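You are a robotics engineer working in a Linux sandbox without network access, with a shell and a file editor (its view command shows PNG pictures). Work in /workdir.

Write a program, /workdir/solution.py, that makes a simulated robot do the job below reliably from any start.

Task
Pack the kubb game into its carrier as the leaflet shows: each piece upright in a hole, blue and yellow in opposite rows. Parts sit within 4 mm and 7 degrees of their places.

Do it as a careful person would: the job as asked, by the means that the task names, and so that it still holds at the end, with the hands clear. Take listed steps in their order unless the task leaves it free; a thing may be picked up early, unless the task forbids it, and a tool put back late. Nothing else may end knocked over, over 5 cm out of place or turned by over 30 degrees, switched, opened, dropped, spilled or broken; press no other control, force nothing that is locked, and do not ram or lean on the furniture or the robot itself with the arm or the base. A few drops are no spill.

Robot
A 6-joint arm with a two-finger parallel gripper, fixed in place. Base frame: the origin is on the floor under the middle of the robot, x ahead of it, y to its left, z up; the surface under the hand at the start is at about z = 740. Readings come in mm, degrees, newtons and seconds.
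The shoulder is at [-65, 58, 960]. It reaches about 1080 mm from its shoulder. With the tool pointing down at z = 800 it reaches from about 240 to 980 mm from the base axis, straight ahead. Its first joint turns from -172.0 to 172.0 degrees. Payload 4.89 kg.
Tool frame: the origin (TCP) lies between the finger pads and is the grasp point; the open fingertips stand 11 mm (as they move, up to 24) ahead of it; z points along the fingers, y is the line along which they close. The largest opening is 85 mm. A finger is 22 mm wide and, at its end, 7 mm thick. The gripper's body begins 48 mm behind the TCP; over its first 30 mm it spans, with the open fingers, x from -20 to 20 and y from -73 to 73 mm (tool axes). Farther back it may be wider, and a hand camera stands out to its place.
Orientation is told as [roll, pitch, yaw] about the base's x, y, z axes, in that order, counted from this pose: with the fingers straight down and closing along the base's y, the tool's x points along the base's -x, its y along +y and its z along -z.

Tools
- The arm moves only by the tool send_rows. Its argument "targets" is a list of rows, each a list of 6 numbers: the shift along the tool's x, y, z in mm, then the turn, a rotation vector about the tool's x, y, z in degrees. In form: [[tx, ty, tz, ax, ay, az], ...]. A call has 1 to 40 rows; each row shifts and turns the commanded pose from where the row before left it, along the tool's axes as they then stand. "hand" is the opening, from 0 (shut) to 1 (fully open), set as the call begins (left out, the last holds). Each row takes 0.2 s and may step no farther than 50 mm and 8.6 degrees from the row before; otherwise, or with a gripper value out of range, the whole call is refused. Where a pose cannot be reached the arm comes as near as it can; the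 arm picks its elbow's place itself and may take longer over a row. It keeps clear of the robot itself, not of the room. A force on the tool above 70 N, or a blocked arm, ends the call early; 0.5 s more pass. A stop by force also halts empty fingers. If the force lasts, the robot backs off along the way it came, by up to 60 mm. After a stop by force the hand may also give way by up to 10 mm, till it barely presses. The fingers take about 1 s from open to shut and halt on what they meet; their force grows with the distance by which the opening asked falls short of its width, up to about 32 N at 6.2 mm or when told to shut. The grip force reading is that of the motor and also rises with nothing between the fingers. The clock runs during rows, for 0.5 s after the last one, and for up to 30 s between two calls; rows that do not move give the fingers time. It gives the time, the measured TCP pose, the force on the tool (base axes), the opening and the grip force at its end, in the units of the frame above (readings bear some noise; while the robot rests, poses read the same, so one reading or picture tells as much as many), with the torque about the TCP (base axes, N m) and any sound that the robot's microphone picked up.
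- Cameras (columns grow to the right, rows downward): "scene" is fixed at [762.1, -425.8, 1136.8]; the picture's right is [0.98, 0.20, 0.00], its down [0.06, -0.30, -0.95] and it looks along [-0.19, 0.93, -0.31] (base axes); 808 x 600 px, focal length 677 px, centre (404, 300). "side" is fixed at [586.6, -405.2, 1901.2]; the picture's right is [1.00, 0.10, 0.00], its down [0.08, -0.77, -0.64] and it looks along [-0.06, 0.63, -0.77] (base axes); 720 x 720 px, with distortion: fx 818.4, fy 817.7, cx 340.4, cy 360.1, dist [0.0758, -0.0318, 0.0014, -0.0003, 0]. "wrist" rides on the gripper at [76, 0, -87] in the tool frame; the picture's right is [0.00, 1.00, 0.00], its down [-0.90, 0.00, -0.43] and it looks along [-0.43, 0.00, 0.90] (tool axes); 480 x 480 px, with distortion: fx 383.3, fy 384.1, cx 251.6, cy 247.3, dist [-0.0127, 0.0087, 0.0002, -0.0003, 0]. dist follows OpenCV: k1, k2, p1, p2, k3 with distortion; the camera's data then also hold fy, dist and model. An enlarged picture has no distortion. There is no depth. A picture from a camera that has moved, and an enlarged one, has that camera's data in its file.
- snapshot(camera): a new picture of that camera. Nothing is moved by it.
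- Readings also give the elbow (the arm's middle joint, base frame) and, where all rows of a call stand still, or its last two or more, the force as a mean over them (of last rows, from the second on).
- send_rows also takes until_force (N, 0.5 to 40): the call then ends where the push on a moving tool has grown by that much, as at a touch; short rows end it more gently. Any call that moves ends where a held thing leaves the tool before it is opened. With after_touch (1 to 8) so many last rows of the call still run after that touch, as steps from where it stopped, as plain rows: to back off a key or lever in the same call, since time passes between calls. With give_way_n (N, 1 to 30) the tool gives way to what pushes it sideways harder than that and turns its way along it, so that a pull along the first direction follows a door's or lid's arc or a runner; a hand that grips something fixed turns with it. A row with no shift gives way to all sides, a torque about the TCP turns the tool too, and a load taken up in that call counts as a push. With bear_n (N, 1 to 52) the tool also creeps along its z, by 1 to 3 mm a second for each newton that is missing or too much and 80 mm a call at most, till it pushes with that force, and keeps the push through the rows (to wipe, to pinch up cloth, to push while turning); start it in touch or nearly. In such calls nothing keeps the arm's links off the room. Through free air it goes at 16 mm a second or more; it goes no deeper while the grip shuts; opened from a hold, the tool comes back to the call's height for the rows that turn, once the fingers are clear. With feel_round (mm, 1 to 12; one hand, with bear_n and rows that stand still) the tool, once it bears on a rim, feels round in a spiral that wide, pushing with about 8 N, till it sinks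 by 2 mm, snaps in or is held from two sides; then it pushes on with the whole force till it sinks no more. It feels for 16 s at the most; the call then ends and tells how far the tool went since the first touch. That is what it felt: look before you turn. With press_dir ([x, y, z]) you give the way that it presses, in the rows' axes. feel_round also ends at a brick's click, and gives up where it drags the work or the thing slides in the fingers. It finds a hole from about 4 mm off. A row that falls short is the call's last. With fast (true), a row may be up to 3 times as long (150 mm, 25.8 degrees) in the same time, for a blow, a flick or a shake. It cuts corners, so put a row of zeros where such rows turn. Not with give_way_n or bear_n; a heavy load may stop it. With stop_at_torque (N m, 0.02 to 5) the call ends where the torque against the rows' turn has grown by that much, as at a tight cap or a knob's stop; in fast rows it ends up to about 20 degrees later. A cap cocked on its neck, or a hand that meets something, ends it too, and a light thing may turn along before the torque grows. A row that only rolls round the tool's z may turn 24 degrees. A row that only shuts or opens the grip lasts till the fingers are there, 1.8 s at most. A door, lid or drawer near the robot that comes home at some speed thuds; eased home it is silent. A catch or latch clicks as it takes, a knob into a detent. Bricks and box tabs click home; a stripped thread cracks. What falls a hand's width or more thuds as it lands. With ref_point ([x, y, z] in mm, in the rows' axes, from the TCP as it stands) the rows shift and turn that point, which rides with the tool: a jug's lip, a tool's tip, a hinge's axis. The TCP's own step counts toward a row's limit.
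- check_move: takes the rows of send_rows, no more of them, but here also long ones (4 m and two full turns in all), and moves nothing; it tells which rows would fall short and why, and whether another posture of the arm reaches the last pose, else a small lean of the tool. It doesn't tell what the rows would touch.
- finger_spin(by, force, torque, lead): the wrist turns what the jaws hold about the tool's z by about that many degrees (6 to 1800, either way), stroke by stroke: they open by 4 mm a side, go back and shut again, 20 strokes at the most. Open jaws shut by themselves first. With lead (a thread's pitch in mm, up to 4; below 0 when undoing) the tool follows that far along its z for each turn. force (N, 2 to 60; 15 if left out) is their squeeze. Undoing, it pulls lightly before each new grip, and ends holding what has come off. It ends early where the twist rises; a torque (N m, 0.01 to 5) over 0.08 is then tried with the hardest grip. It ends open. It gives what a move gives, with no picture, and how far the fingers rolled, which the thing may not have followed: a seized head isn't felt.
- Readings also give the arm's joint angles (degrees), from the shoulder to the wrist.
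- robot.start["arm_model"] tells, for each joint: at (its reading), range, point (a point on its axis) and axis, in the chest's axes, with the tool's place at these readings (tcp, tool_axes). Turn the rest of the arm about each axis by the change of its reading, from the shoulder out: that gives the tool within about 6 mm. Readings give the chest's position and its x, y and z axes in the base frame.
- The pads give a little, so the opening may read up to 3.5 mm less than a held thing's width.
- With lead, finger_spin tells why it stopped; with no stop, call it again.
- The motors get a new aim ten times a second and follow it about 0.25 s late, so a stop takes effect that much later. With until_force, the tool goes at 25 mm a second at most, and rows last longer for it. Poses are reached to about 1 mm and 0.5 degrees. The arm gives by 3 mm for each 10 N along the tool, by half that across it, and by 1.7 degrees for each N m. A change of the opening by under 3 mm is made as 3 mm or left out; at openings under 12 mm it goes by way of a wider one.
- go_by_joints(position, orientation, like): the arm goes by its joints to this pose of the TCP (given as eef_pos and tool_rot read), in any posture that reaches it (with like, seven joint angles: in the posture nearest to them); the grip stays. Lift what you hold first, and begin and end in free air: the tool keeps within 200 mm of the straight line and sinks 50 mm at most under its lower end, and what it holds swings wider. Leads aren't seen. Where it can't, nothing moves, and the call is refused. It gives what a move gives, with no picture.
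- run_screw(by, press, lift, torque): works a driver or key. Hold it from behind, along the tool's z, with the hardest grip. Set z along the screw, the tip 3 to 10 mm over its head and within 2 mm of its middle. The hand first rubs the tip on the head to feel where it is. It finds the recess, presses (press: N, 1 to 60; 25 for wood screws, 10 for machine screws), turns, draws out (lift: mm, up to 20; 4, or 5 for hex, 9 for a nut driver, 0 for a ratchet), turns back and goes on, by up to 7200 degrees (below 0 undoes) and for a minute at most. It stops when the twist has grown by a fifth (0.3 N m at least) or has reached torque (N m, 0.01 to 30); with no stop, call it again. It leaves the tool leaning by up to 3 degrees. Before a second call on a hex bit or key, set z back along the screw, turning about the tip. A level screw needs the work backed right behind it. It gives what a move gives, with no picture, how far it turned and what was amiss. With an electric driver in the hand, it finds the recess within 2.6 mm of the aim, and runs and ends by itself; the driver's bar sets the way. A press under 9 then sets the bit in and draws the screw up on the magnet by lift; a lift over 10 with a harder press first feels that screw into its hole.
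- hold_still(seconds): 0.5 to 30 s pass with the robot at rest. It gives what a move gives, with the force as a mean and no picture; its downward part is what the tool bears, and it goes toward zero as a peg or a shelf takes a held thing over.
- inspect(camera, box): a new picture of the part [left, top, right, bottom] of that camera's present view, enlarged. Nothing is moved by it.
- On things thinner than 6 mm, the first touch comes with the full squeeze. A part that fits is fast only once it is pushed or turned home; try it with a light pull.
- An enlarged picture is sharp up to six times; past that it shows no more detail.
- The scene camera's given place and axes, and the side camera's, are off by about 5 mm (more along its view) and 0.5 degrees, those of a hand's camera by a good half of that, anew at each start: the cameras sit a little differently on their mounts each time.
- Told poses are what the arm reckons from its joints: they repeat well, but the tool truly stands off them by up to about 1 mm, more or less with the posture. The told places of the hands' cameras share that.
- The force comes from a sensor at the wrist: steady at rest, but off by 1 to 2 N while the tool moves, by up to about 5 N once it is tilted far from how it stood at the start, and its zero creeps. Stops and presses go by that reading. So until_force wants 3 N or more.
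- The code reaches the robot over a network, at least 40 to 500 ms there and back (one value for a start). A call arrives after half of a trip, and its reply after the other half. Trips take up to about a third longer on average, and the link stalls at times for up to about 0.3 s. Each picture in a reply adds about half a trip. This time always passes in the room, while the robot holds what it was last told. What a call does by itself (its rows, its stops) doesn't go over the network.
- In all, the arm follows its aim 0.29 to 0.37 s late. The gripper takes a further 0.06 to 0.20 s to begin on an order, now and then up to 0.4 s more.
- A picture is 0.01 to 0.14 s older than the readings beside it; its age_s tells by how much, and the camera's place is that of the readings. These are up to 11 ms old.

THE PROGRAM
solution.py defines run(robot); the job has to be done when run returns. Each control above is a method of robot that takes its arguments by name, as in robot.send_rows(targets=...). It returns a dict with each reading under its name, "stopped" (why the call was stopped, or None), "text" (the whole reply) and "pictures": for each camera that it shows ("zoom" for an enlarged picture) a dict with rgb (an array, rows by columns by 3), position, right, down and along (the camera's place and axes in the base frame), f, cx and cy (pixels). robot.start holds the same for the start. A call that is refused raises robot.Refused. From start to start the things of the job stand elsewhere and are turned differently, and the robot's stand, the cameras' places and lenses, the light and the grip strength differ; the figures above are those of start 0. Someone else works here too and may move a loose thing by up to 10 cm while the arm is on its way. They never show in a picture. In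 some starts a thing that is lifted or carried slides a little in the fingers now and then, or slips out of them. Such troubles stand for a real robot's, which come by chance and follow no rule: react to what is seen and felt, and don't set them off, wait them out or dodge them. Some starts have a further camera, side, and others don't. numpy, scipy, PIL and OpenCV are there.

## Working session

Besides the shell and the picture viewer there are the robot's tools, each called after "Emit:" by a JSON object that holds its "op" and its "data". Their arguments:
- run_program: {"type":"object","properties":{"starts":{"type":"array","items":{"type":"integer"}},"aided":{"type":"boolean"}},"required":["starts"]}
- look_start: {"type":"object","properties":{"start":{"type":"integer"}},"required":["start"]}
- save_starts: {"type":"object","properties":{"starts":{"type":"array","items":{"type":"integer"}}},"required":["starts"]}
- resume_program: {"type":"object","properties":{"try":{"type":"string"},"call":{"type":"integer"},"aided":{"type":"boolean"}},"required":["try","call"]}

Start 0 reads:
time_s: 0.0
eef_pos: [191.9, 602.5, 1054.9]
tool_rot: [0.0, 0.0, 0.0]
contact_force: [0.0, 0.0, 0.0]
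torque: [0.0, 0.0, 0.0]
opening: 85.3
grasp_force: 0.1
joint angles: [65.1, 15.9, 0.0, 84.6, 100.6, 90.0, 65.1]
elbow: [103.0, 109.0, 1369.2]
chest position: [0.0, -0.1, 960.0]
chest axes: [[1.0, 0.0, 0.0], [0.0, 1.0, 0.0], [0.0, 0.0, 1.0]]
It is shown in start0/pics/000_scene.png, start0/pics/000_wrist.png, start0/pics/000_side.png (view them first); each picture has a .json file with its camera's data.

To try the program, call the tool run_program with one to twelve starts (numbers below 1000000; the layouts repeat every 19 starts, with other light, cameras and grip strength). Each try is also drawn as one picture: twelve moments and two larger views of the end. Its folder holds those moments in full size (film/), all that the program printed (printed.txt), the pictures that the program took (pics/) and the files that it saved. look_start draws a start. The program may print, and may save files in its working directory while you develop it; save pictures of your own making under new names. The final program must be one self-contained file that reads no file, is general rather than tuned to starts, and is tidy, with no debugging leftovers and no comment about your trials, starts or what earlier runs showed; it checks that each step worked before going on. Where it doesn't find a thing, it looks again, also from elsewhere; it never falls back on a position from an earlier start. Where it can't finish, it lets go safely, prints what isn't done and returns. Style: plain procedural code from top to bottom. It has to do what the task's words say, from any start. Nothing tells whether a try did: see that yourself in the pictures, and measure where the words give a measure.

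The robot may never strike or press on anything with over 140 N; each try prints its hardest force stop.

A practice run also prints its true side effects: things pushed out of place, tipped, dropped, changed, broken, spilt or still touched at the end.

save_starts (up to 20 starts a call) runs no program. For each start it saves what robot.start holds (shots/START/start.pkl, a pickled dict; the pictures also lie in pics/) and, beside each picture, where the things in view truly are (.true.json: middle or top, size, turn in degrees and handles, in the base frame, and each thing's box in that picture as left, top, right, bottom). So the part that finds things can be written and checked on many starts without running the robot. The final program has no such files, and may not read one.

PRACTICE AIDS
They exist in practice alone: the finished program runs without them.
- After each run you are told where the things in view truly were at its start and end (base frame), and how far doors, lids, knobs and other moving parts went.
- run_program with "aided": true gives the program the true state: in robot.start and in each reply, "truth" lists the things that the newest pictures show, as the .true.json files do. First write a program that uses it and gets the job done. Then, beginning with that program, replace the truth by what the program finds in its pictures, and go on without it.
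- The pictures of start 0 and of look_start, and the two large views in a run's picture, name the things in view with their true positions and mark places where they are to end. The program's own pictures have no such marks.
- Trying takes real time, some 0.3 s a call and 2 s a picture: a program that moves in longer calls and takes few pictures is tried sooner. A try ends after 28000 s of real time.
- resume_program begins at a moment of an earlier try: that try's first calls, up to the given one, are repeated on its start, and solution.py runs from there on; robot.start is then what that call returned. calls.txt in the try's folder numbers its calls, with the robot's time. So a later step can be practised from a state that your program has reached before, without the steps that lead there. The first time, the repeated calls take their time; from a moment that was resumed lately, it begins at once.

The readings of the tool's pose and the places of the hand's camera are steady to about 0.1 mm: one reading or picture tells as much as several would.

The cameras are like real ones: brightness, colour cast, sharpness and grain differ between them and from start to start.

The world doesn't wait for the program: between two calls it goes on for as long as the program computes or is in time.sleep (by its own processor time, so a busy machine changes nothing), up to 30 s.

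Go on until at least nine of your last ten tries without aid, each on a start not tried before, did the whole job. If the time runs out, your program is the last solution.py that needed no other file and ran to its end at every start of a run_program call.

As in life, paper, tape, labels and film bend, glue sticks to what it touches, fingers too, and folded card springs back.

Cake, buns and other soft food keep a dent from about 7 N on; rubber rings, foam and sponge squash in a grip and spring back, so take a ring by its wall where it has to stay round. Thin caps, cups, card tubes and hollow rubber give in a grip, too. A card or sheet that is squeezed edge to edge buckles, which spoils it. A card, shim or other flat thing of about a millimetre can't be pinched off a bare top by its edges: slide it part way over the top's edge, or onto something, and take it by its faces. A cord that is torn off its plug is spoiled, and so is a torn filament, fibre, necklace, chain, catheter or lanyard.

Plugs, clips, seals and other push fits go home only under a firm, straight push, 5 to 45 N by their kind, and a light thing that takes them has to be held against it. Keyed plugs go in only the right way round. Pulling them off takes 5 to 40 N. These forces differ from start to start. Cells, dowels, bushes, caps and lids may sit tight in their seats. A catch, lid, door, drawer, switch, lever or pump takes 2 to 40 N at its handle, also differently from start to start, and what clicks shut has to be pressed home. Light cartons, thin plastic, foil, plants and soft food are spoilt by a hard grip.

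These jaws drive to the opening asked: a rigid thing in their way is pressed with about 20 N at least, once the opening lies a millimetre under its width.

```bash
cd /workdir; ls -laR . | head -50; cat start0/pics/*.json
```

```text
.:
total 16
drwxr-xr-x  4 agent agent 4096 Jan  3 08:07 .
drwxr-xr-x 22 root  root  4096 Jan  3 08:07 ..
drwxr-xr-x  2 agent agent 4096 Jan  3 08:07 pics
drwxr-xr-x  3 agent agent 4096 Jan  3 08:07 start0

./pics:
total 8
drwxr-xr-x 2 agent agent 4096 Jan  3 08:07 .
drwxr-xr-x 4 agent agent 4096 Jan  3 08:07 ..

./start0:
total 12
drwxr-xr-x 3 agent agent 4096 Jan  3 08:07 .
drwxr-xr-x 4 agent agent 4096 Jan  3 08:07 ..
drwxr-xr-x 2 agent agent 4096 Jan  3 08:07 pics

./start0/pics:
total 1952
drwxr-xr-x 2 agent agent   4096 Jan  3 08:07 .
drwxr-xr-x 3 agent agent   4096 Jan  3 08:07 ..
-rw-r--r-- 1 agent agent    195 Jan  1  1970 000_scene.json
-rw-r--r-- 1 agent agent 746779 Jan  1  1970 000_scene.png
-rw-r--r-- 1 agent agent    275 Jan  1  1970 000_side.json
-rw-r--r-- 1 agent agent 863836 Jan  1  1970 000_side.png
-rw-r--r-- 1 agent agent    273 Jan  1  1970 000_wrist.json
-rw-r--r-- 1 agent agent 360508 Jan  1  1970 000_wrist.png
{"position": [762.1, -425.8, 1136.8], "right": [0.979, 0.2039, 0.0], "down": [0.0629, -0.3019, -0.9513], "along": [-0.1939, 0.9313, -0.3084], "f": 676.6, "cx": 404.0, "cy": 300.0, "age_s": 0.039}{"position": [586.6, -405.2, 1901.2], "right": [0.9952, 0.0978, 0.0], "down": [0.0755, -0.7684, -0.6356], "along": [-0.0622, 0.6325, -0.7721], "f": 818.4, "cx": 340.4, "cy": 360.1, "fy": 817.7, "dist": [0.0758, -0.0318, 0.0014, -0.0003, 0], "model": "radial", "age_s": 0.051}{"position": [116.4, 603.0, 1141.9], "right": [-0.0004, 1.0, -0.0001], "down": [0.9031, 0.0004, 0.4295], "along": [0.4295, 0.0001, -0.9031], "f": 383.3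, "cx": 251.6, "cy": 247.3, "fy": 384.1, "dist": [-0.0127, 0.0087, 0.0002, -0.0003, 0], "model": "radial", "age_s": 0.029}
```

View /workdir/start0/pics/000_scene.png

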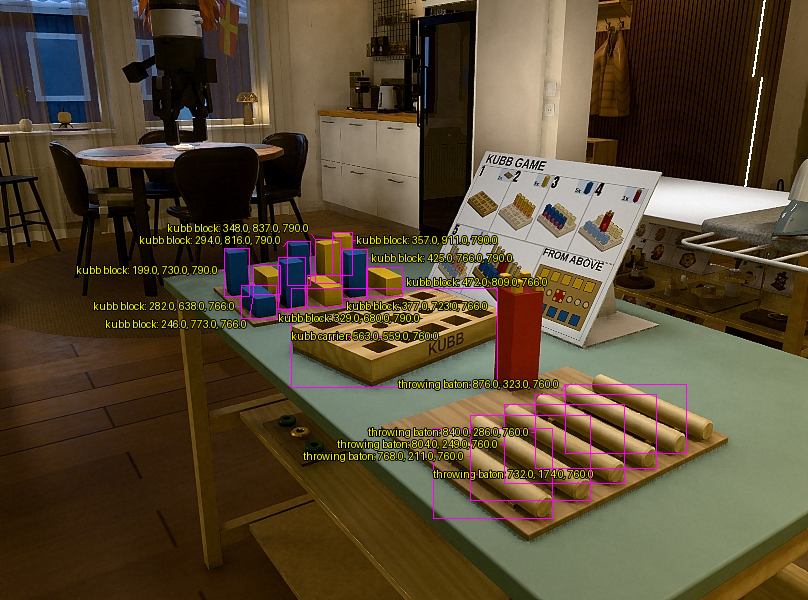

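View /workdir/start0/pics/000_wrist.png

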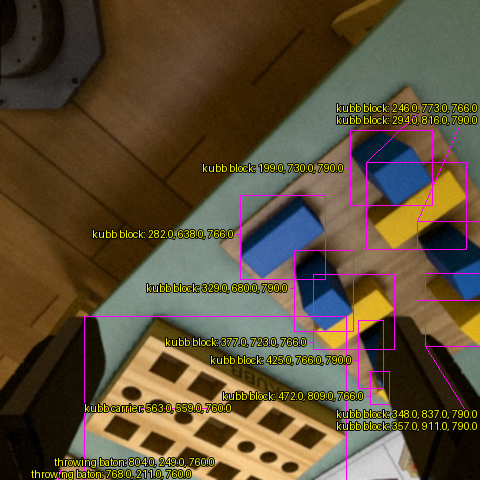

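View /workdir/start0/pics/000_side.png

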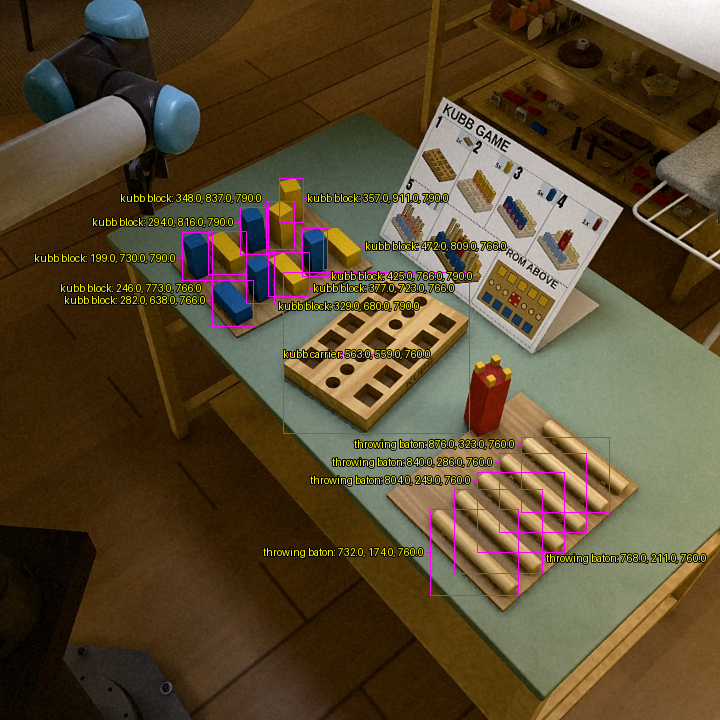

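Emit:
{"op": "save_starts", "data": {"starts": [0,1,2,3,4,5,6,7,8,9,10,11,12,13,14,15,16,17,18]}}

```text
shots/0: start.pkl, pics/000_scene.true.json, pics/000_wrist.true.json, pics/000_side.true.json
shots/1: start.pkl, pics/000_scene.true.json, pics/000_wrist.true.json, pics/000_side.true.json
shots/2: start.pkl, pics/000_scene.true.json, pics/000_wrist.true.json, pics/000_side.true.json
shots/3: start.pkl, pics/000_scene.true.json, pics/000_wrist.true.json, pics/000_side.true.json
shots/4: start.pkl, pics/000_scene.true.json, pics/000_wrist.true.json, pics/000_side.true.json
shots/5: start.pkl, pics/000_scene.true.json, pics/000_wrist.true.json, pics/000_side.true.json
shots/6: start.pkl, pics/000_scene.true.json, pics/000_wrist.true.json, pics/000_side.true.json
shots/7: start.pkl, pics/000_scene.true.json, pics/000_wrist.true.json, pics/000_side.true.json
shots/8: start.pkl, pics/000_scene.true.json, pics/000_wrist.true.json, pics/000_side.true.json
shots/9: start.pkl, pics/000_scene.true.json, pics/000_wrist.true.json, pics/000_side.true.json
shots/10: start.pkl, pics/000_scene.true.json, pics/000_wrist.true.json, pics/000_side.true.json
shots/11: start.pkl, pics/000_scene.true.json, pics/000_wrist.true.json, pics/000_side.true.json
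shots/12: start.pkl, pics/000_scene.true.json, pics/000_wrist.true.json, pics/000_side.true.json
shots/13: start.pkl, pics/000_scene.true.json, pics/000_wrist.true.json, pics/000_side.true.json
shots/14: start.pkl, pics/000_scene.true.json, pics/000_wrist.true.json, pics/000_side.true.json
shots/15: start.pkl, pics/000_scene.true.json, pics/000_wrist.true.json, pics/000_side.true.json
shots/16: start.pkl, pics/000_scene.true.json, pics/000_wrist.true.json, pics/000_side.true.json
shots/17: start.pkl, pics/000_scene.true.json, pics/000_wrist.true.json, pics/000_side.true.json
shots/18: start.pkl, pics/000_scene.true.json, pics/000_wrist.true.json, pics/000_side.true.json
```

```bash
cd /workdir; nproc; free -g; python3 -c "import cv2,scipy,numpy,sys;print(cv2.__version__,scipy.__version__,numpy.__version__,sys.version)"; pip list 2>/dev/null
```

```text
2
               total        used        free      shared  buff/cache   available
Mem:               3           0           3           0           0           3
Swap:              0           0           0
4.12.0 1.16.1 2.3.5 3.13.15 (main, Aug  5 2026, 12:25:43) [GCC 15.3.0]
```

```bash
cd /workdir; ls shots/0 shots/0/pics; cat shots/0/pics/000_side.true.json; python3 -c "
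import pickle
d=pickle.load(open('shots/0/start.pkl','rb'))
for k,v in d.items():
    if k=='pictures':
        for c,p in v.items(): print(c,{a:(b if a!='rgb' else b.shape) for a,b in p.items()})
    else: print(k,repr(v))
"
```

```text
shots/0:
pics
start.pkl

shots/0/pics:
000_scene.json
000_scene.png
000_scene.true.json
000_side.json
000_side.png
000_side.true.json
000_wrist.json
000_wrist.png
000_wrist.true.json
{"time_s": 0.0, "things": [{"name": "kubb carrier", "centre": [563.0, 559.0, 760.0], "size": [300.0, 188.0, 40.0], "yaw": -125.0, "tilt": 0, "foot_top_z": [740.0, 780.0], "box": [283, 272, 469, 433]}, {"name": "kubb block", "centre": [282.0, 638.0, 766.0], "size": [36.0, 36.0, 85.0], "yaw": 11.0, "tilt": 90, "foot_top_z": [748.0, 784.0], "box": [212, 280, 253, 326]}, {"name": "kubb block", "centre": [294.0, 816.0, 790.0], "size": [36.0, 36.0, 85.0], "yaw": -57.0, "tilt": 0, "foot_top_z": [748.0, 833.0], "box": [240, 207, 266, 254]}, {"name": "kubb block", "centre": [425.0, 766.0, 790.0], "size": [36.0, 36.0, 85.0], "yaw": -54.0, "tilt": 0, "foot_top_z": [748.0, 833.0], "box": [302, 228, 327, 276]}, {"name": "kubb block", "centre": [199.0, 730.0, 790.0], "size": [36.0, 36.0, 85.0], "yaw": -51.0, "tilt": 0, "foot_top_z": [748.0, 833.0], "box": [182, 232, 212, 280]}, {"name": "kubb block", "centre": [329.0, 680.0, 790.0], "size": [36.0, 36.0, 85.0], "yaw": -48.0, "tilt": 0, "foot_top_z": [748.0, 833.0], "box": [246, 254, 274, 303]}, {"name": "kubb block", "centre": [348.0, 837.0, 790.0], "size": [36.0, 36.0, 85.0], "yaw": 50.0, "tilt": 0, "foot_top_z": [748.0, 833.0], "box": [268, 201, 294, 249]}, {"name": "kubb block", "centre": [472.0, 809.0, 766.0], "size": [36.0, 36.0, 85.0], "yaw": 11.0, "tilt": 90, "foot_top_z": [748.0, 784.0], "box": [323, 227, 361, 269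]}, {"name": "kubb block", "centre": [246.0, 773.0, 766.0], "size": [36.0, 36.0, 85.0], "yaw": 11.0, "tilt": 90, "foot_top_z": [748.0, 784.0], "box": [208, 231, 246, 274]}, {"name": "kubb block", "centre": [377.0, 723.0, 766.0], "size": [36.0, 36.0, 85.0], "yaw": 11.0, "tilt": 90, "foot_top_z": [748.0, 784.0], "box": [268, 252, 309, 296]}, {"name": "kubb block", "centre": [357.0, 911.0, 790.0], "size": [36.0, 36.0, 85.0], "yaw": 118.0, "tilt": 0, "foot_top_z": [748.0, 833.0], "box": [279, 178, 303, 222]}, {"name": "throwing baton", "centre": [732.0, 174.0, 760.0], "size": [24.0, 24.0, 160.0], "yaw": -134.0, "tilt": 90, "foot_top_z": [748.0, 772.0], "box": [430, 509, 518, 595]}, {"name": "throwing baton", "centre": [768.0, 211.0, 760.0], "size": [24.0, 24.0, 160.0], "yaw": -134.0, "tilt": 90, "foot_top_z": [748.0, 772.0], "box": [454, 489, 542, 573]}, {"name": "throwing baton", "centre": [804.0, 249.0, 760.0], "size": [24.0, 24.0, 160.0], "yaw": -134.0, "tilt": 90, "foot_top_z": [748.0, 772.0], "box": [477, 472, 564, 552]}, {"name": "throwing baton", "centre": [840.0, 286.0, 760.0], "size": [24.0, 24.0, 160.0], "yaw": -134.0, "tilt": 90, "foot_top_z": [748.0, 772.0], "box": [499, 453, 586, 532]}, {"name": "throwing baton", "centre": [876.0, 323.0, 760.0], "size": [24.0, 24.0, 160.0], "yaw": -134.0, "tilt": 90, "foot_top_z": [748.0, 772.0], "box": [521, 437, 609, 512]}]}stopped None
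text 'time_s: 0.0\neef_pos: [191.9, 602.5, 1054.9]\ntool_rot: [0.0, 0.0, 0.0]\ncontact_force: [0.0, 0.0, 0.0]\ntorque: [0.0, 0.0, 0.0]\nopening: 85.3\ngrasp_force: 0.1\njoint angles: [65.1, 15.9, 0.0, 84.6, 100.6, 90.0, 65.1]\nelbow: [103.0, 109.0, 1369.2]\nchest position: [0.0, -0.1, 960.0]\nchest axes: [[1.0, 0.0, 0.0], [0.0, 1.0, 0.0], [0.0, 0.0, 1.0]]'
time_s 0.0
eef_pos [191.9, 602.5, 1054.9]
tool_rot [0.0, 0.0, 0.0]
contact_force [0.0, 0.0, 0.0]
torque [0.0, 0.0, 0.0]
opening 85.3
grasp_force 0.1
joint angles [65.1, 15.9, 0.0, 84.6, 100.6, 90.0, 65.1]
elbow [103.0, 109.0, 1369.2]
chest position [0.0, -0.1, 960.0]
chest axes [[1.0, 0.0, 0.0], [0.0, 1.0, 0.0], [0.0, 0.0, 1.0]]
scene {'position': array([ 762.1, -425.8, 1136.8]), 'right': array([0.979 , 0.2039, 0.    ]), 'down': array([ 0.0629, -0.3019, -0.9513]), 'along': array([-0.1939,  0.9313, -0.3084]), 'f': 676.6, 'cx': 404.0, 'cy': 300.0, 'age_s': 0.039, 'rgb': (600, 808, 3)}
wrist {'position': array([ 116.4,  603. , 1141.9]), 'right': array([-4.e-04,  1.e+00, -1.e-04]), 'down': array([9.031e-01, 4.000e-04, 4.295e-01]), 'along': array([ 4.295e-01,  1.000e-04, -9.031e-01]), 'f': 383.3, 'cx': 251.6, 'cy': 247.3, 'fy': 384.1, 'dist': array([-0.0127,  0.0087,  0.0002, -0.0003,  0.    ]), 'model': 'radial', 'age_s': 0.029, 'rgb': (480, 480, 3)}
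side {'position': array([ 586.6, -405.2, 1901.2]), 'right': array([0.9952, 0.0978, 0.    ]), 'down': array([ 0.0755, -0.7684, -0.6356]), 'along': array([-0.0622,  0.6325, -0.7721]), 'f': 818.4, 'cx': 340.4, 'cy': 360.1, 'fy': 817.7, 'dist': array([ 0.0758, -0.0318,  0.0014, -0.0003,  0.    ]), 'model': 'radial', 'age_s': 0.051, 'rgb': (720, 720, 3)}
arm_model {'at': [65.1, 15.93, 0.0, 84.62, 100.57, 90.01, 65.1], 'range': [[-170.0, 170.0], [-95.0, 112.0], [0.0, 0.0], [2.0, 164.0], [-66.0, 273.0], [-170.0, 170.0], [-175.0, 175.0]], 'point': [[60.0, 0.0, 0.0], [-65.2, 58.1, 0.0], [-65.2, 58.1, 0.0], [102.7, 108.7, 408.7], [265.0, 458.3, 336.9], [149.8, 511.8, 336.9], [191.9, 602.5, 237.0]], 'axis': [[0.0, 0.0, 1.0], [-0.9071, 0.421, 0.0], [0.0, 0.0, 0.0], [-0.9071, 0.421, 0.0], [0.9071, -0.421, 0.0], [-0.421, -0.9071, -0.0005], [0.0003, 0.0004, -1.0]], 'slides': [False, False, False, False, False, False, False], 'tcp': [192.0, 602.5, 94.9], 'tool_axes': [[-1.0, -0.0001, -0.0003], [-0.0001, 1.0, 0.0004], [0.0003, 0.0004, -1.0]]}
```

```bash
cd /workdir; cat > summ.py <<'E'
import pickle,json,glob,sys
import numpy as np
for s in map(int,sys.argv[1:]):
    d=pickle.load(open(f'shots/{s}/start.pkl','rb'))
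    print('==',s,d['eef_pos'],d['tool_rot'],d['joint angles'],d['chest position'],[k for k in ('scene','side','wrist') if k in d], d['scene']['position'],d['scene']['rgb'].shape,d['scene']['f'],d['wrist']['rgb'].shape,d['wrist']['f'])
    seen={}
    for f in glob.glob(f'shots/{s}/pics/*.true.json'):
        for t in json.load(open(f))['things']:
            seen[(t['name'],tuple(t['centre']))]=t
    for k,t in sorted(seen.items()):
        print('  ',{a:b for a,b in t.items() if a!='box'}.values())
E
python3 summ.py $(seq 0 8) | sed 's/dict_values//; s/\.0//g'
```

```text
Traceback (most recent call last):
  File "/workdir/summ.py", line 5, in <module>
    print('==',s,d['eef_pos'],d['tool_rot'],d['joint angles'],d['chest position'],[k for k in ('scene','side','wrist') if k in d], d['scene']['position'],d['scene']['rgb'].shape,d['scene']['f'],d['wrist']['rgb'].shape,d['wrist']['f'])
                                                                                                                                   ~^^^^^^^^^
KeyError: 'scene'
```

```bash
cd /workdir; python3 -c "
import cv2,numpy as np
for cam in ['side','scene','wrist']:
    ims=[cv2.resize(cv2.imread(f'shots/{s}/pics/000_{cam}.png'),(400,400 if cam!='scene' else 300),interpolation=cv2.INTER_AREA) for s in range(19)]
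    ims.append(ims[0]*0)
    cv2.imwrite(f'pics/m_{cam}.jpg',np.vstack([np.hstack(ims[i*5:i*5+5]) for i in range(4)]))
"
```

```text
(no output)
```

View /workdir/pics/m_side.jpg

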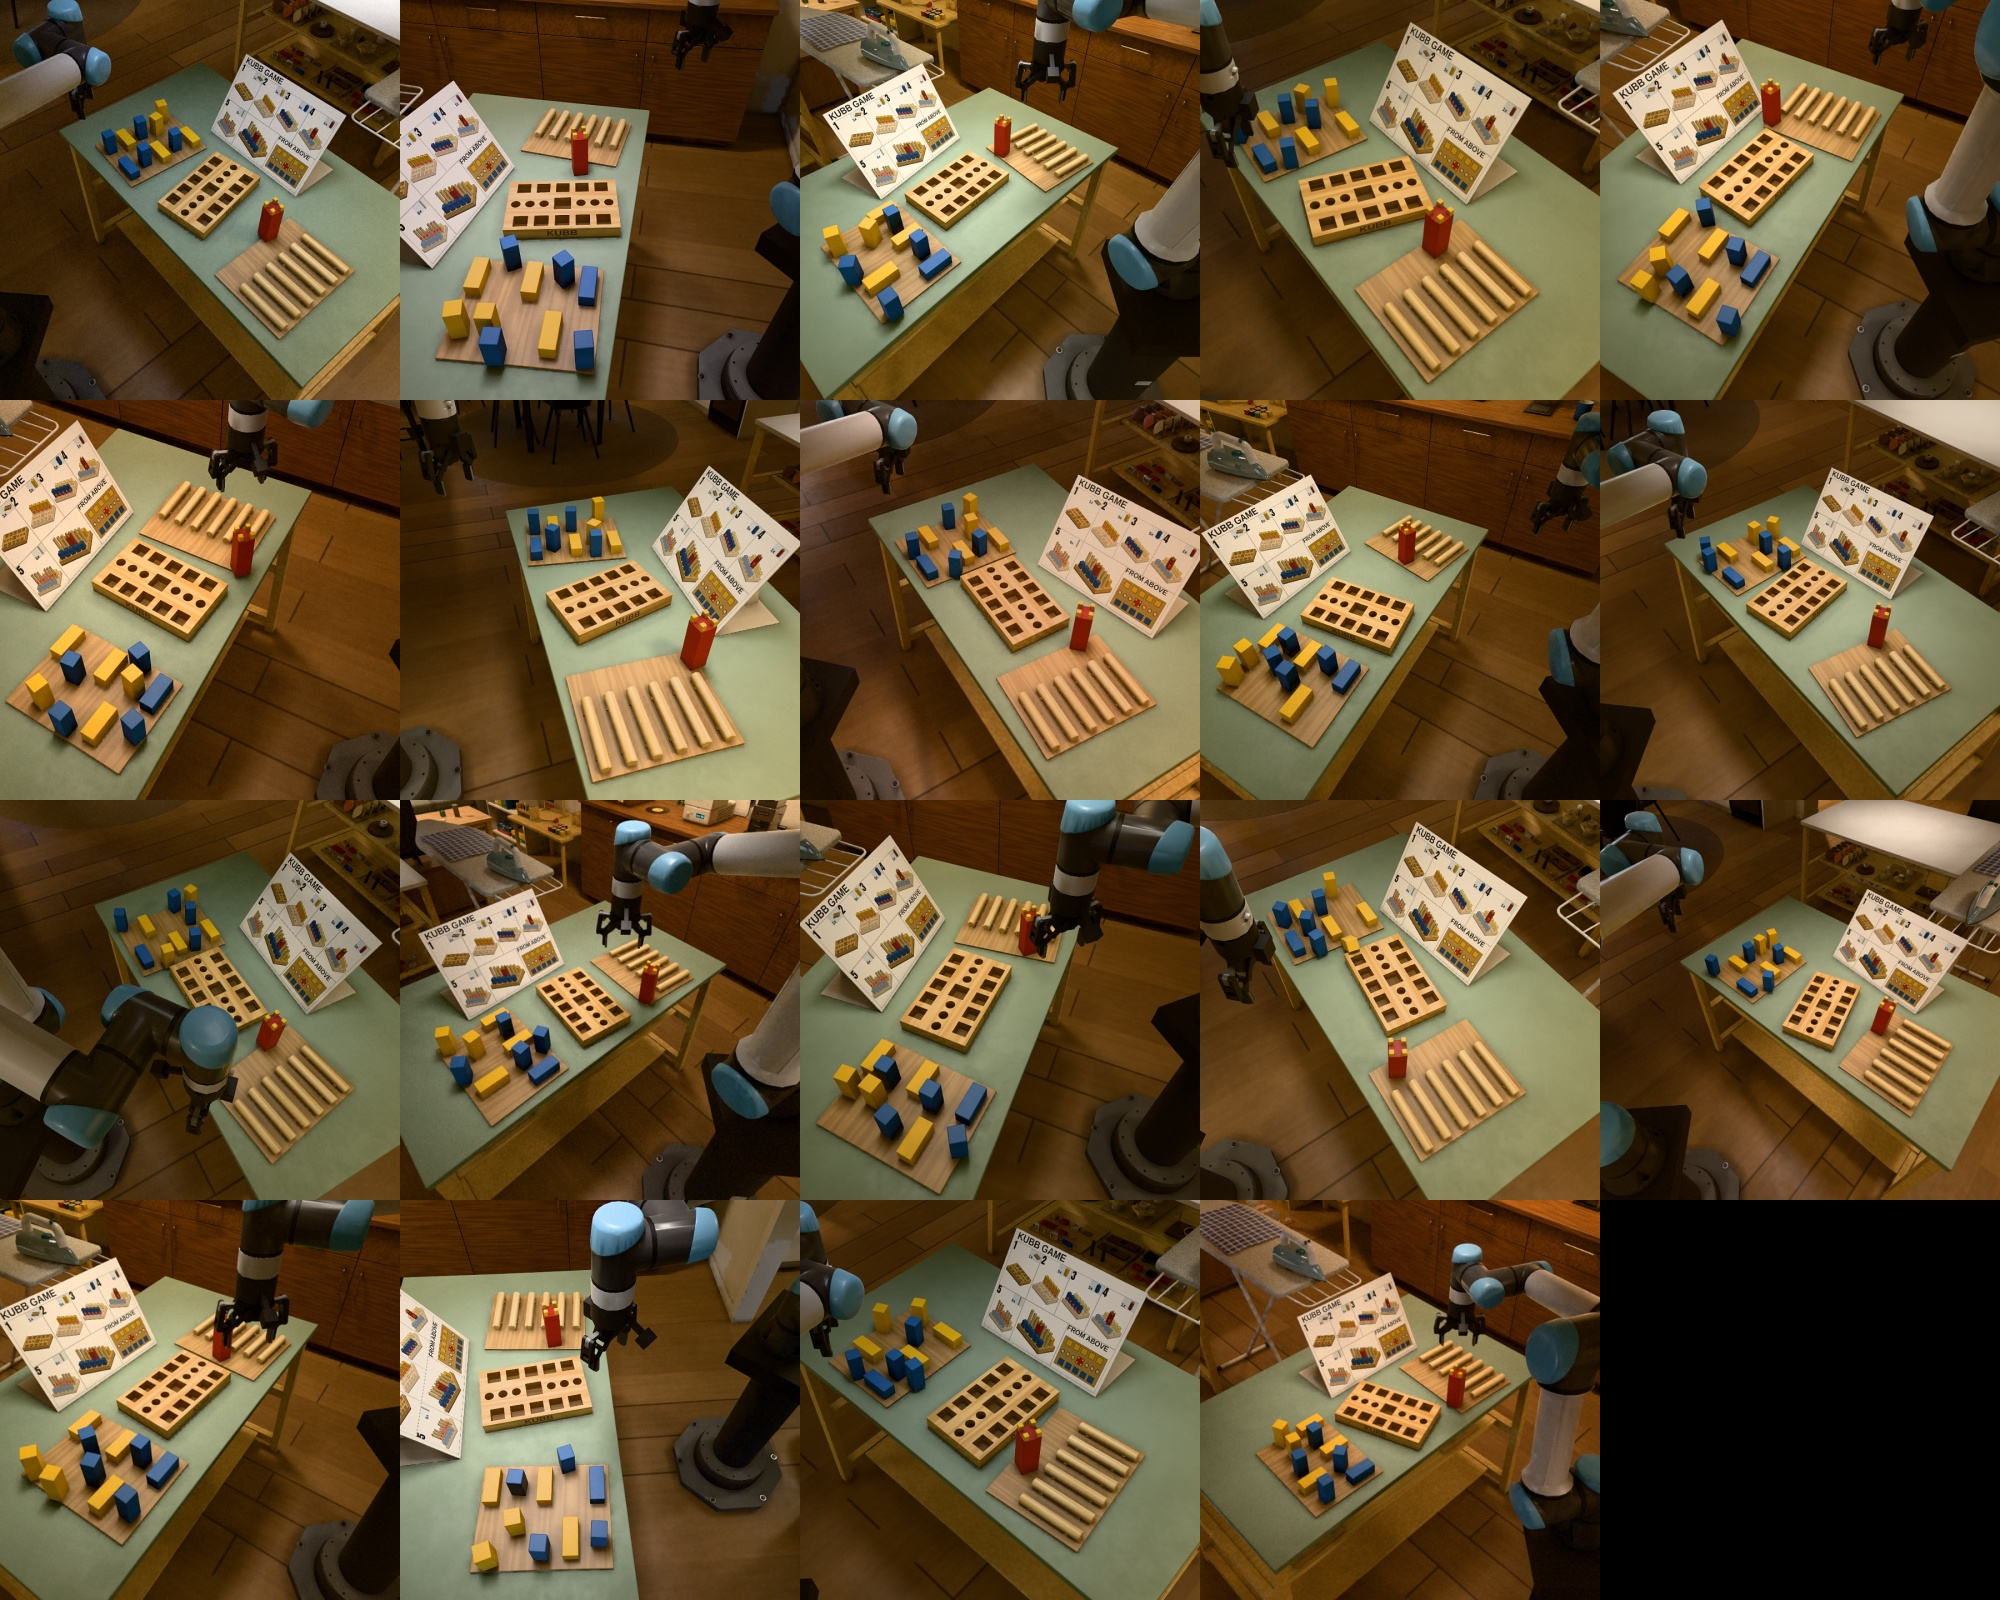

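```bash
cd /workdir; cat > summ.py <<'E'
import pickle,json,glob,sys
import numpy as np
for s in map(int,sys.argv[1:]):
    d=pickle.load(open(f'shots/{s}/start.pkl','rb'))
    P=d['pictures']
    print('==',s,d['eef_pos'],d['tool_rot'],d['joint angles'],d['chest position'],list(P), P['scene']['position'],P['scene']['rgb'].shape,P['scene']['f'],P['wrist']['rgb'].shape,P['wrist']['f'])
    seen={}
    for f in glob.glob(f'shots/{s}/pics/*.true.json'):
        for t in json.load(open(f))['things']:
            seen[(t['name'],tuple(t.get('centre',t.get('top',[]))))]=t
    n={}
    for k,t in sorted(seen.items()):
        n[k[0]]=n.get(k[0],0)+1
        if s<3 or n[k[0]]<2: print('  ',{a:b for a,b in t.items() if a!='box'}.values())
    print('  ',n)
E
python3 summ.py $(seq 0 18) | sed 's/dict_values//; s/\.0//g'
```

```text
== 0 [191.9, 602.5, 1054.9] [0, 0, 0] [65.1, 15.9, 0, 84.6, 100.6, 90, 65.1] [0, -0.1, 960] ['scene', 'wrist', 'side'] [ 762.1 -425.8 1136.8] (600, 808, 3) 676.6 (480, 480, 3) 383.3
   (['kubb block', [199, 730, 790], [36, 36, 85], -51, 0, [748, 833]])
   (['kubb block', [246, 773, 766], [36, 36, 85], 11, 90, [748, 784]])
   (['kubb block', [282, 638, 766], [36, 36, 85], 11, 90, [748, 784]])
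   (['kubb block', [294, 816, 790], [36, 36, 85], -57, 0, [748, 833]])
   (['kubb block', [329, 680, 790], [36, 36, 85], -48, 0, [748, 833]])
   (['kubb block', [348, 837, 790], [36, 36, 85], 50, 0, [748, 833]])
   (['kubb block', [357, 911, 790], [36, 36, 85], 118, 0, [748, 833]])
   (['kubb block', [377, 723, 766], [36, 36, 85], 11, 90, [748, 784]])
   (['kubb block', [425, 766, 790], [36, 36, 85], -54, 0, [748, 833]])
   (['kubb block', [472, 809, 766], [36, 36, 85], 11, 90, [748, 784]])
   (['kubb carrier', [563, 559, 760], [300, 188, 40], -125, 0, [740, 780]])
   (['throwing baton', [732, 174, 760], [24, 24, 160], -134, 90, [748, 772]])
   (['throwing baton', [768, 211, 760], [24, 24, 160], -134, 90, [748, 772]])
   (['throwing baton', [804, 249, 760], [24, 24, 160], -134, 90, [748, 772]])
   (['throwing baton', [840, 286, 760], [24, 24, 160], -134, 90, [748, 772]])
   (['throwing baton', [876, 323, 760], [24, 24, 160], -134, 90, [748, 772]])
   {'kubb block': 10, 'kubb carrier': 1, 'throwing baton': 5}
== 1 [559.7, 30.8, 1058.4] [0, 0, 0] [-12, -0.1, 0, 102.6, 102.5, 90, -12] [0.1, 0, 960] ['scene', 'wrist', 'side'] [ 468.4 -585.  1178. ] (600, 808, 3) 656.1 (480, 480, 3) 383.3
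   (['kubb block', [159, 651, 790], [36, 36, 85], 151, 0, [748, 833]])
   (['kubb block', [237, 681, 766], [36, 36, 85], -80, 90, [748, 784]])
   (['kubb block', [265, 791, 790], [36, 36, 85], 143, 0, [748, 833]])
   (['kubb block', [290, 552, 766], [36, 36, 85], -80, 90, [748, 784]])
   (['kubb block', [320, 779, 790], [36, 36, 85], -37, 0, [748, 833]])
   (['kubb block', [344, 583, 790], [36, 36, 85], -175, 0, [748, 833]])
   (['kubb block', [361, 828, 790], [36, 36, 85], -25, 0, [748, 833]])
   (['kubb block', [373, 650, 766], [36, 36, 85], -80, 90, [748, 784]])
   (['kubb block', [454, 661, 790], [36, 36, 85], -101, 0, [748, 833]])
   (['kubb block', [456, 747, 766], [36, 36, 85], -80, 90, [748, 784]])
   (['kubb carrier', [543, 465, 760], [300, 188, 40], -122, 0, [740, 780]])
   (['throwing baton', [747, 120, 760], [24, 24, 160], -140, 90, [748, 772]])
   (['throwing baton', [787, 154, 760], [24, 24, 160], -140, 90, [748, 772]])
   (['throwing baton', [827, 187, 760], [24, 24, 160], -140, 90, [748, 772]])
   (['throwing baton', [867, 221, 760], [24, 24, 160], -140, 90, [748, 772]])
   (['throwing baton', [906, 254, 760], [24, 24, 160], -140, 90, [748, 772]])
   {'kubb block': 10, 'kubb carrier': 1, 'throwing baton': 5}
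== 2 [394.6, 310, 1094.1] [0, 0, 0] [25.7, -7.2, 0, 103.9, 96.7, 90, 25.8] [-0, 0.1, 960] ['scene', 'wrist', 'side'] [ 803.3 -347.5 1233. ] (600, 808, 3) 749.4 (480, 480, 3) 383.3
   (['kubb block', [-19, 683, 790], [36, 36, 85], 42, 0, [748, 833]])
   (['kubb block', [67, 728, 766], [36, 36, 85], -13, 90, [748, 784]])
   (['kubb block', [75, 800, 790], [36, 36, 85], -175, 0, [748, 833]])
   (['kubb block', [106, 595, 766], [36, 36, 85], -13, 90, [748, 784]])
   (['kubb block', [153, 639, 790], [36, 36, 85], -46, 0, [748, 833]])
   (['kubb block', [169, 868, 790], [36, 36, 85], -155, 0, [748, 833]])
   (['kubb block', [196, 781, 790], [36, 36, 85], -111, 0, [748, 833]])
   (['kubb block', [199, 683, 766], [36, 36, 85], -13, 90, [748, 784]])
   (['kubb block', [245, 728, 790], [36, 36, 85], -52, 0, [748, 833]])
   (['kubb block', [291, 772, 766], [36, 36, 85], -13, 90, [748, 784]])
   (['kubb carrier', [414, 548, 760], [300, 188, 40], -42, 0, [740, 780]])
   (['throwing baton', [526, 152, 760], [24, 24, 160], -141, 90, [748, 772]])
   (['throwing baton', [567, 184, 760], [24, 24, 160], -141, 90, [748, 772]])
   (['throwing baton', [607, 216, 760], [24, 24, 160], -141, 90, [748, 772]])
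   (['throwing baton', [648, 249, 760], [24, 24, 160], -141, 90, [748, 772]])
   (['throwing baton', [689, 281, 760], [24, 24, 160], -141, 90, [748, 772]])
   {'kubb block': 10, 'kubb carrier': 1, 'throwing baton': 5}
== 3 [325.2, 438.1, 1020.8] [0, 0, 0.1] [43.6, 2.9, 0, 105.1, 108, 90, 43.5] [-0.2, 0.1, 960] ['scene', 'wrist', 'side'] [ 657.3 -456.3 1071.2] (600, 808, 3) 654.9 (480, 480, 3) 383.3
   (['kubb block', [152, 732, 790], [36, 36, 85], -177, 0, [748, 833]])
   (['kubb carrier', [542, 551, 760], [300, 188, 40], -155, 0, [740, 780]])
   (['throwing baton', [693, 210, 760], [24, 24, 160], -135, 90, [748, 772]])
   {'kubb block': 10, 'kubb carrier': 1, 'throwing baton': 5}
== 4 [558.2, 54.6, 1019.9] [0, -0.1, 0] [-9.2, 1.4, 0, 106.9, 108.3, 90, -9.2] [0, -0, 959.9] ['scene', 'wrist', 'side'] [ 739.6 -502.  1156. ] (600, 808, 3) 791.9 (480, 480, 3) 383.3
   (['kubb block', [52, 614, 790], [36, 36, 85], 58, 0, [748, 833]])
   (['kubb carrier', [475, 459, 760], [300, 188, 40], -52, 0, [740, 780]])
   (['throwing baton', [599, 79, 760], [24, 24, 160], -133, 90, [748, 772]])
   {'kubb block': 10, 'kubb carrier': 1, 'throwing baton': 5}
== 5 [486, 413, 1085.2] [0.1, 0, 0] [31.1, 12.1, 0, 85, 97.2, 90, 31.1] [-0, -0, 959.9] ['scene', 'wrist', 'side'] [ 572.3 -275.6 1299. ] (600, 808, 3) 692.5 (480, 480, 3) 383.3
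   (['kubb block', [137, 767, 790], [36, 36, 85], -62, 0, [748, 833]])
   (['kubb carrier', [512, 605, 760], [300, 188, 40], -141, 0, [740, 780]])
   (['throwing baton', [637, 289, 760], [24, 24, 160], -136, 90, [748, 772]])
   {'kubb block': 10, 'kubb carrier': 1, 'throwing baton': 5}
== 6 [212.6, 413, 1081.4] [0, 0, 0] [52, -9.3, 0, 107.5, 98.2, 90, 52] [-0, -0.1, 960] ['scene', 'wrist', 'side'] [ 623.7 -799.3 1268.8] (600, 808, 3) 824.2 (480, 480, 3) 383.3
   (['kubb block', [174, 743, 790], [36, 36, 85], -57, 0, [748, 833]])
   (['kubb carrier', [560, 541, 760], [300, 188, 40], -121, 0, [740, 780]])
   (['throwing baton', [713, 164, 760], [24, 24, 160], -137, 90, [748, 772]])
   {'kubb block': 10, 'kubb carrier': 1, 'throwing baton': 5}
== 7 [137.3, 551.5, 1071.9] [0.1, 0, 0] [68.1, 7.3, 0, 92.6, 100, 90, 68.1] [0.2, -0, 960] ['scene', 'wrist', 'side'] [ 791.2 -405.1 1264. ] (600, 808, 3) 731.1 (480, 480, 3) 383.3
   (['kubb block', [137, 610, 790], [36, 36, 85], 32, 0, [748, 833]])
   (['kubb carrier', [488, 488, 760], [300, 188, 40], -45, 0, [740, 780]])
   (['throwing baton', [633, 125, 760], [24, 24, 160], -138, 90, [748, 772]])
   {'kubb block': 10, 'kubb carrier': 1, 'throwing baton': 5}
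== 8 [502.3, -22.6, 992.3] [0, 0, 0.1] [-20.5, -5.5, 0, 117.9, 112.4, 90, -20.6] [0.1, 0, 960] ['scene', 'wrist', 'side'] [1014.4 -405.7 1204.6] (600, 808, 3) 710.7 (480, 480, 3) 383.3
   (['kubb block', [259, 755, 766], [36, 36, 85], -172, 90, [748, 784]])
   (['kubb carrier', [523, 550, 760], [300, 188, 40], 51, 0, [740, 780]])
   (['throwing baton', [734, 169, 760], [24, 24, 160], -147, 90, [748, 772]])
   {'kubb block': 10, 'kubb carrier': 1, 'throwing baton': 5}
== 9 [185.2, 528.6, 1091.7] [0, 0.1, 0] [62.4, 5.1, 0, 92.2, 97.2, 90, 62.4] [-0.2, 0.2, 960] ['scene', 'wrist', 'side'] [1149.6 -523.7 1412.4] (600, 808, 3) 824.2 (480, 480, 3) 383.3
   (['kubb block', [134, 790, 790], [36, 36, 85], 109, 0, [748, 833]])
   (['kubb carrier', [487, 622, 760], [300, 188, 40], 57, 0, [740, 780]])
   (['throwing baton', [666, 234, 760], [24, 24, 160], -144, 90, [748, 772]])
   {'kubb block': 10, 'kubb carrier': 1, 'throwing baton': 5}
== 10 [536.4, 51.6, 1038] [0, 0.2, 0.1] [-10.1, -2.3, 0, 107.7, 105.3, 90, -10.1] [0.2, -0.1, 959.9] ['scene', 'wrist', 'side'] [ 853.9 -833.  1267. ] (600, 808, 3) 824.2 (480, 480, 3) 383.3
   (['kubb block', [67, 666, 790], [36, 36, 85], -73, 0, [748, 833]])
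   (['kubb carrier', [468, 487, 760], [300, 188, 40], -45, 0, [740, 780]])
   (['throwing baton', [673, 114, 760], [24, 24, 160], -125, 90, [748, 772]])
   {'kubb block': 10, 'kubb carrier': 1, 'throwing baton': 5}
== 11 [355, 377.8, 1024.6] [0.1, 0, 0] [35.8, -1.9, 0, 109.4, 107.6, 90, 35.8] [-0.1, 0.1, 959.9] ['scene', 'wrist', 'side'] [ 766.5 -331.4 1228.6] (600, 808, 3) 754.4 (480, 480, 3) 383.3
   (['kubb block', [52, 712, 766], [36, 36, 85], 163, 90, [748, 784]])
   (['kubb carrier', [371, 498, 760], [300, 188, 40], 39, 0, [740, 780]])
   (['throwing baton', [514, 173, 760], [24, 24, 160], -139, 90, [748, 772]])
   {'kubb block': 10, 'kubb carrier': 1, 'throwing baton': 5}
== 12 [248.1, 400, 1036.3] [0, 0, 0.1] [47.2, -7.7, 0, 113, 105.3, 90, 47.1] [0.1, -0, 960] ['scene', 'wrist', 'side'] [-882.2  527.5 1391.9] (600, 808, 3) 824.2 (480, 480, 3) 383.3
   (['kubb block', [37, 721, 790], [36, 36, 85], -102, 0, [748, 833]])
   (['kubb carrier', [424, 579, 760], [300, 188, 40], -47, 0, [740, 780]])
   (['throwing baton', [592, 189, 760], [24, 24, 160], -129, 90, [748, 772]])
   {'kubb block': 10, 'kubb carrier': 1, 'throwing baton': 5}
== 13 [305.3, 363.3, 1097.8] [-0.1, 0, 0.1] [38.2, -9.8, 0, 105.4, 95.5, 90.1, 38.1] [-0, 0.1, 960] ['scene', 'wrist', 'side'] [ 901.1 -562.9 1448.5] (600, 808, 3) 824.2 (480, 480, 3) 383.3
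   (['kubb block', [114, 805, 790], [36, 36, 85], -98, 0, [748, 833]])
   (['kubb carrier', [514, 643, 760], [300, 188, 40], -51, 0, [740, 780]])
   (['throwing baton', [639, 256, 760], [24, 24, 160], -137, 90, [748, 772]])
   {'kubb block': 10, 'kubb carrier': 1, 'throwing baton': 5}
== 14 [118.1, 625, 1062.8] [0, 0, 0] [72.4, 17.3, 0, 81.7, 98.9, 90, 72.4] [0.1, -0, 960.1] ['scene', 'wrist', 'side'] [ 367.9 -522.9 1104. ] (600, 808, 3) 606.5 (480, 480, 3) 383.3
   (['kubb block', [173, 704, 790], [36, 36, 85], 59, 0, [748, 833]])
   (['kubb carrier', [597, 484, 760], [300, 188, 40], -119, 0, [740, 780]])
   (['throwing baton', [754, 163, 760], [24, 24, 160], -133, 90, [748, 772]])
   {'kubb block': 10, 'kubb carrier': 1, 'throwing baton': 5}
== 15 [188.9, 463.8, 1055.9] [0, 0, 0] [58.3, -2.7, 0, 105.5, 102.8, 90, 58.3] [0, 0.1, 960] ['scene', 'wrist', 'side'] [ 303.7 -363.6 1287.3] (600, 808, 3) 625.5 (480, 480, 3) 383.3
   (['kubb block', [14, 759, 790], [36, 36, 85], -48, 0, [748, 833]])
   (['kubb carrier', [379, 592, 760], [300, 188, 40], 131, 0, [740, 780]])
   (['throwing baton', [518, 246, 760], [24, 24, 160], -139, 90, [748, 772]])
   {'kubb block': 10, 'kubb carrier': 1, 'throwing baton': 5}
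== 16 [296.7, 560.8, 1066.6] [0, 0, 0.1] [54.4, 14.5, 0, 84.6, 99.2, 90, 54.3] [-0, -0.3, 960.1] ['scene', 'wrist', 'side'] [ 932.4 -215.3 1279.5] (600, 808, 3) 747.9 (480, 480, 3) 383.3
   (['kubb block', [119, 797, 790], [36, 36, 85], -51, 0, [748, 833]])
   (['kubb carrier', [518, 606, 760], [300, 188, 40], -127, 0, [740, 780]])
   (['throwing baton', [651, 275, 760], [24, 24, 160], -139, 90, [748, 772]])
   {'kubb block': 10, 'kubb carrier': 1, 'throwing baton': 5}
== 17 [194.6, 545.7, 1060.3] [0, 0, 0] [62.3, 8.3, 0, 93.2, 101.5, 90, 62.3] [-0, 0.1, 959.9] ['scene', 'wrist', 'side'] [ 818.5 -239.  1293.7] (600, 808, 3) 705.3 (480, 480, 3) 383.3
   (['kubb block', [180, 723, 790], [36, 36, 85], 113, 0, [748, 833]])
   (['kubb carrier', [547, 578, 760], [300, 188, 40], 44, 0, [740, 780]])
   (['throwing baton', [657, 264, 760], [24, 24, 160], -130, 90, [748, 772]])
   {'kubb block': 10, 'kubb carrier': 1, 'throwing baton': 5}
== 18 [518.1, 304.9, 1053.6] [0, 0, 0] [19.6, 7, 0, 95.7, 102.6, 90, 19.5] [0.1, -0.1, 960] ['scene', 'wrist', 'side'] [-733.   547.6 1435.9] (600, 808, 3) 824.2 (480, 480, 3) 383.3
   (['kubb block', [170, 680, 790], [36, 36, 85], -50, 0, [748, 833]])
   (['kubb carrier', [509, 511, 760], [300, 188, 40], -115, 0, [740, 780]])
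   (['throwing baton', [658, 168, 760], [24, 24, 160], -138, 90, [748, 772]])
   {'kubb block': 10, 'kubb carrier': 1, 'throwing baton': 5}
```

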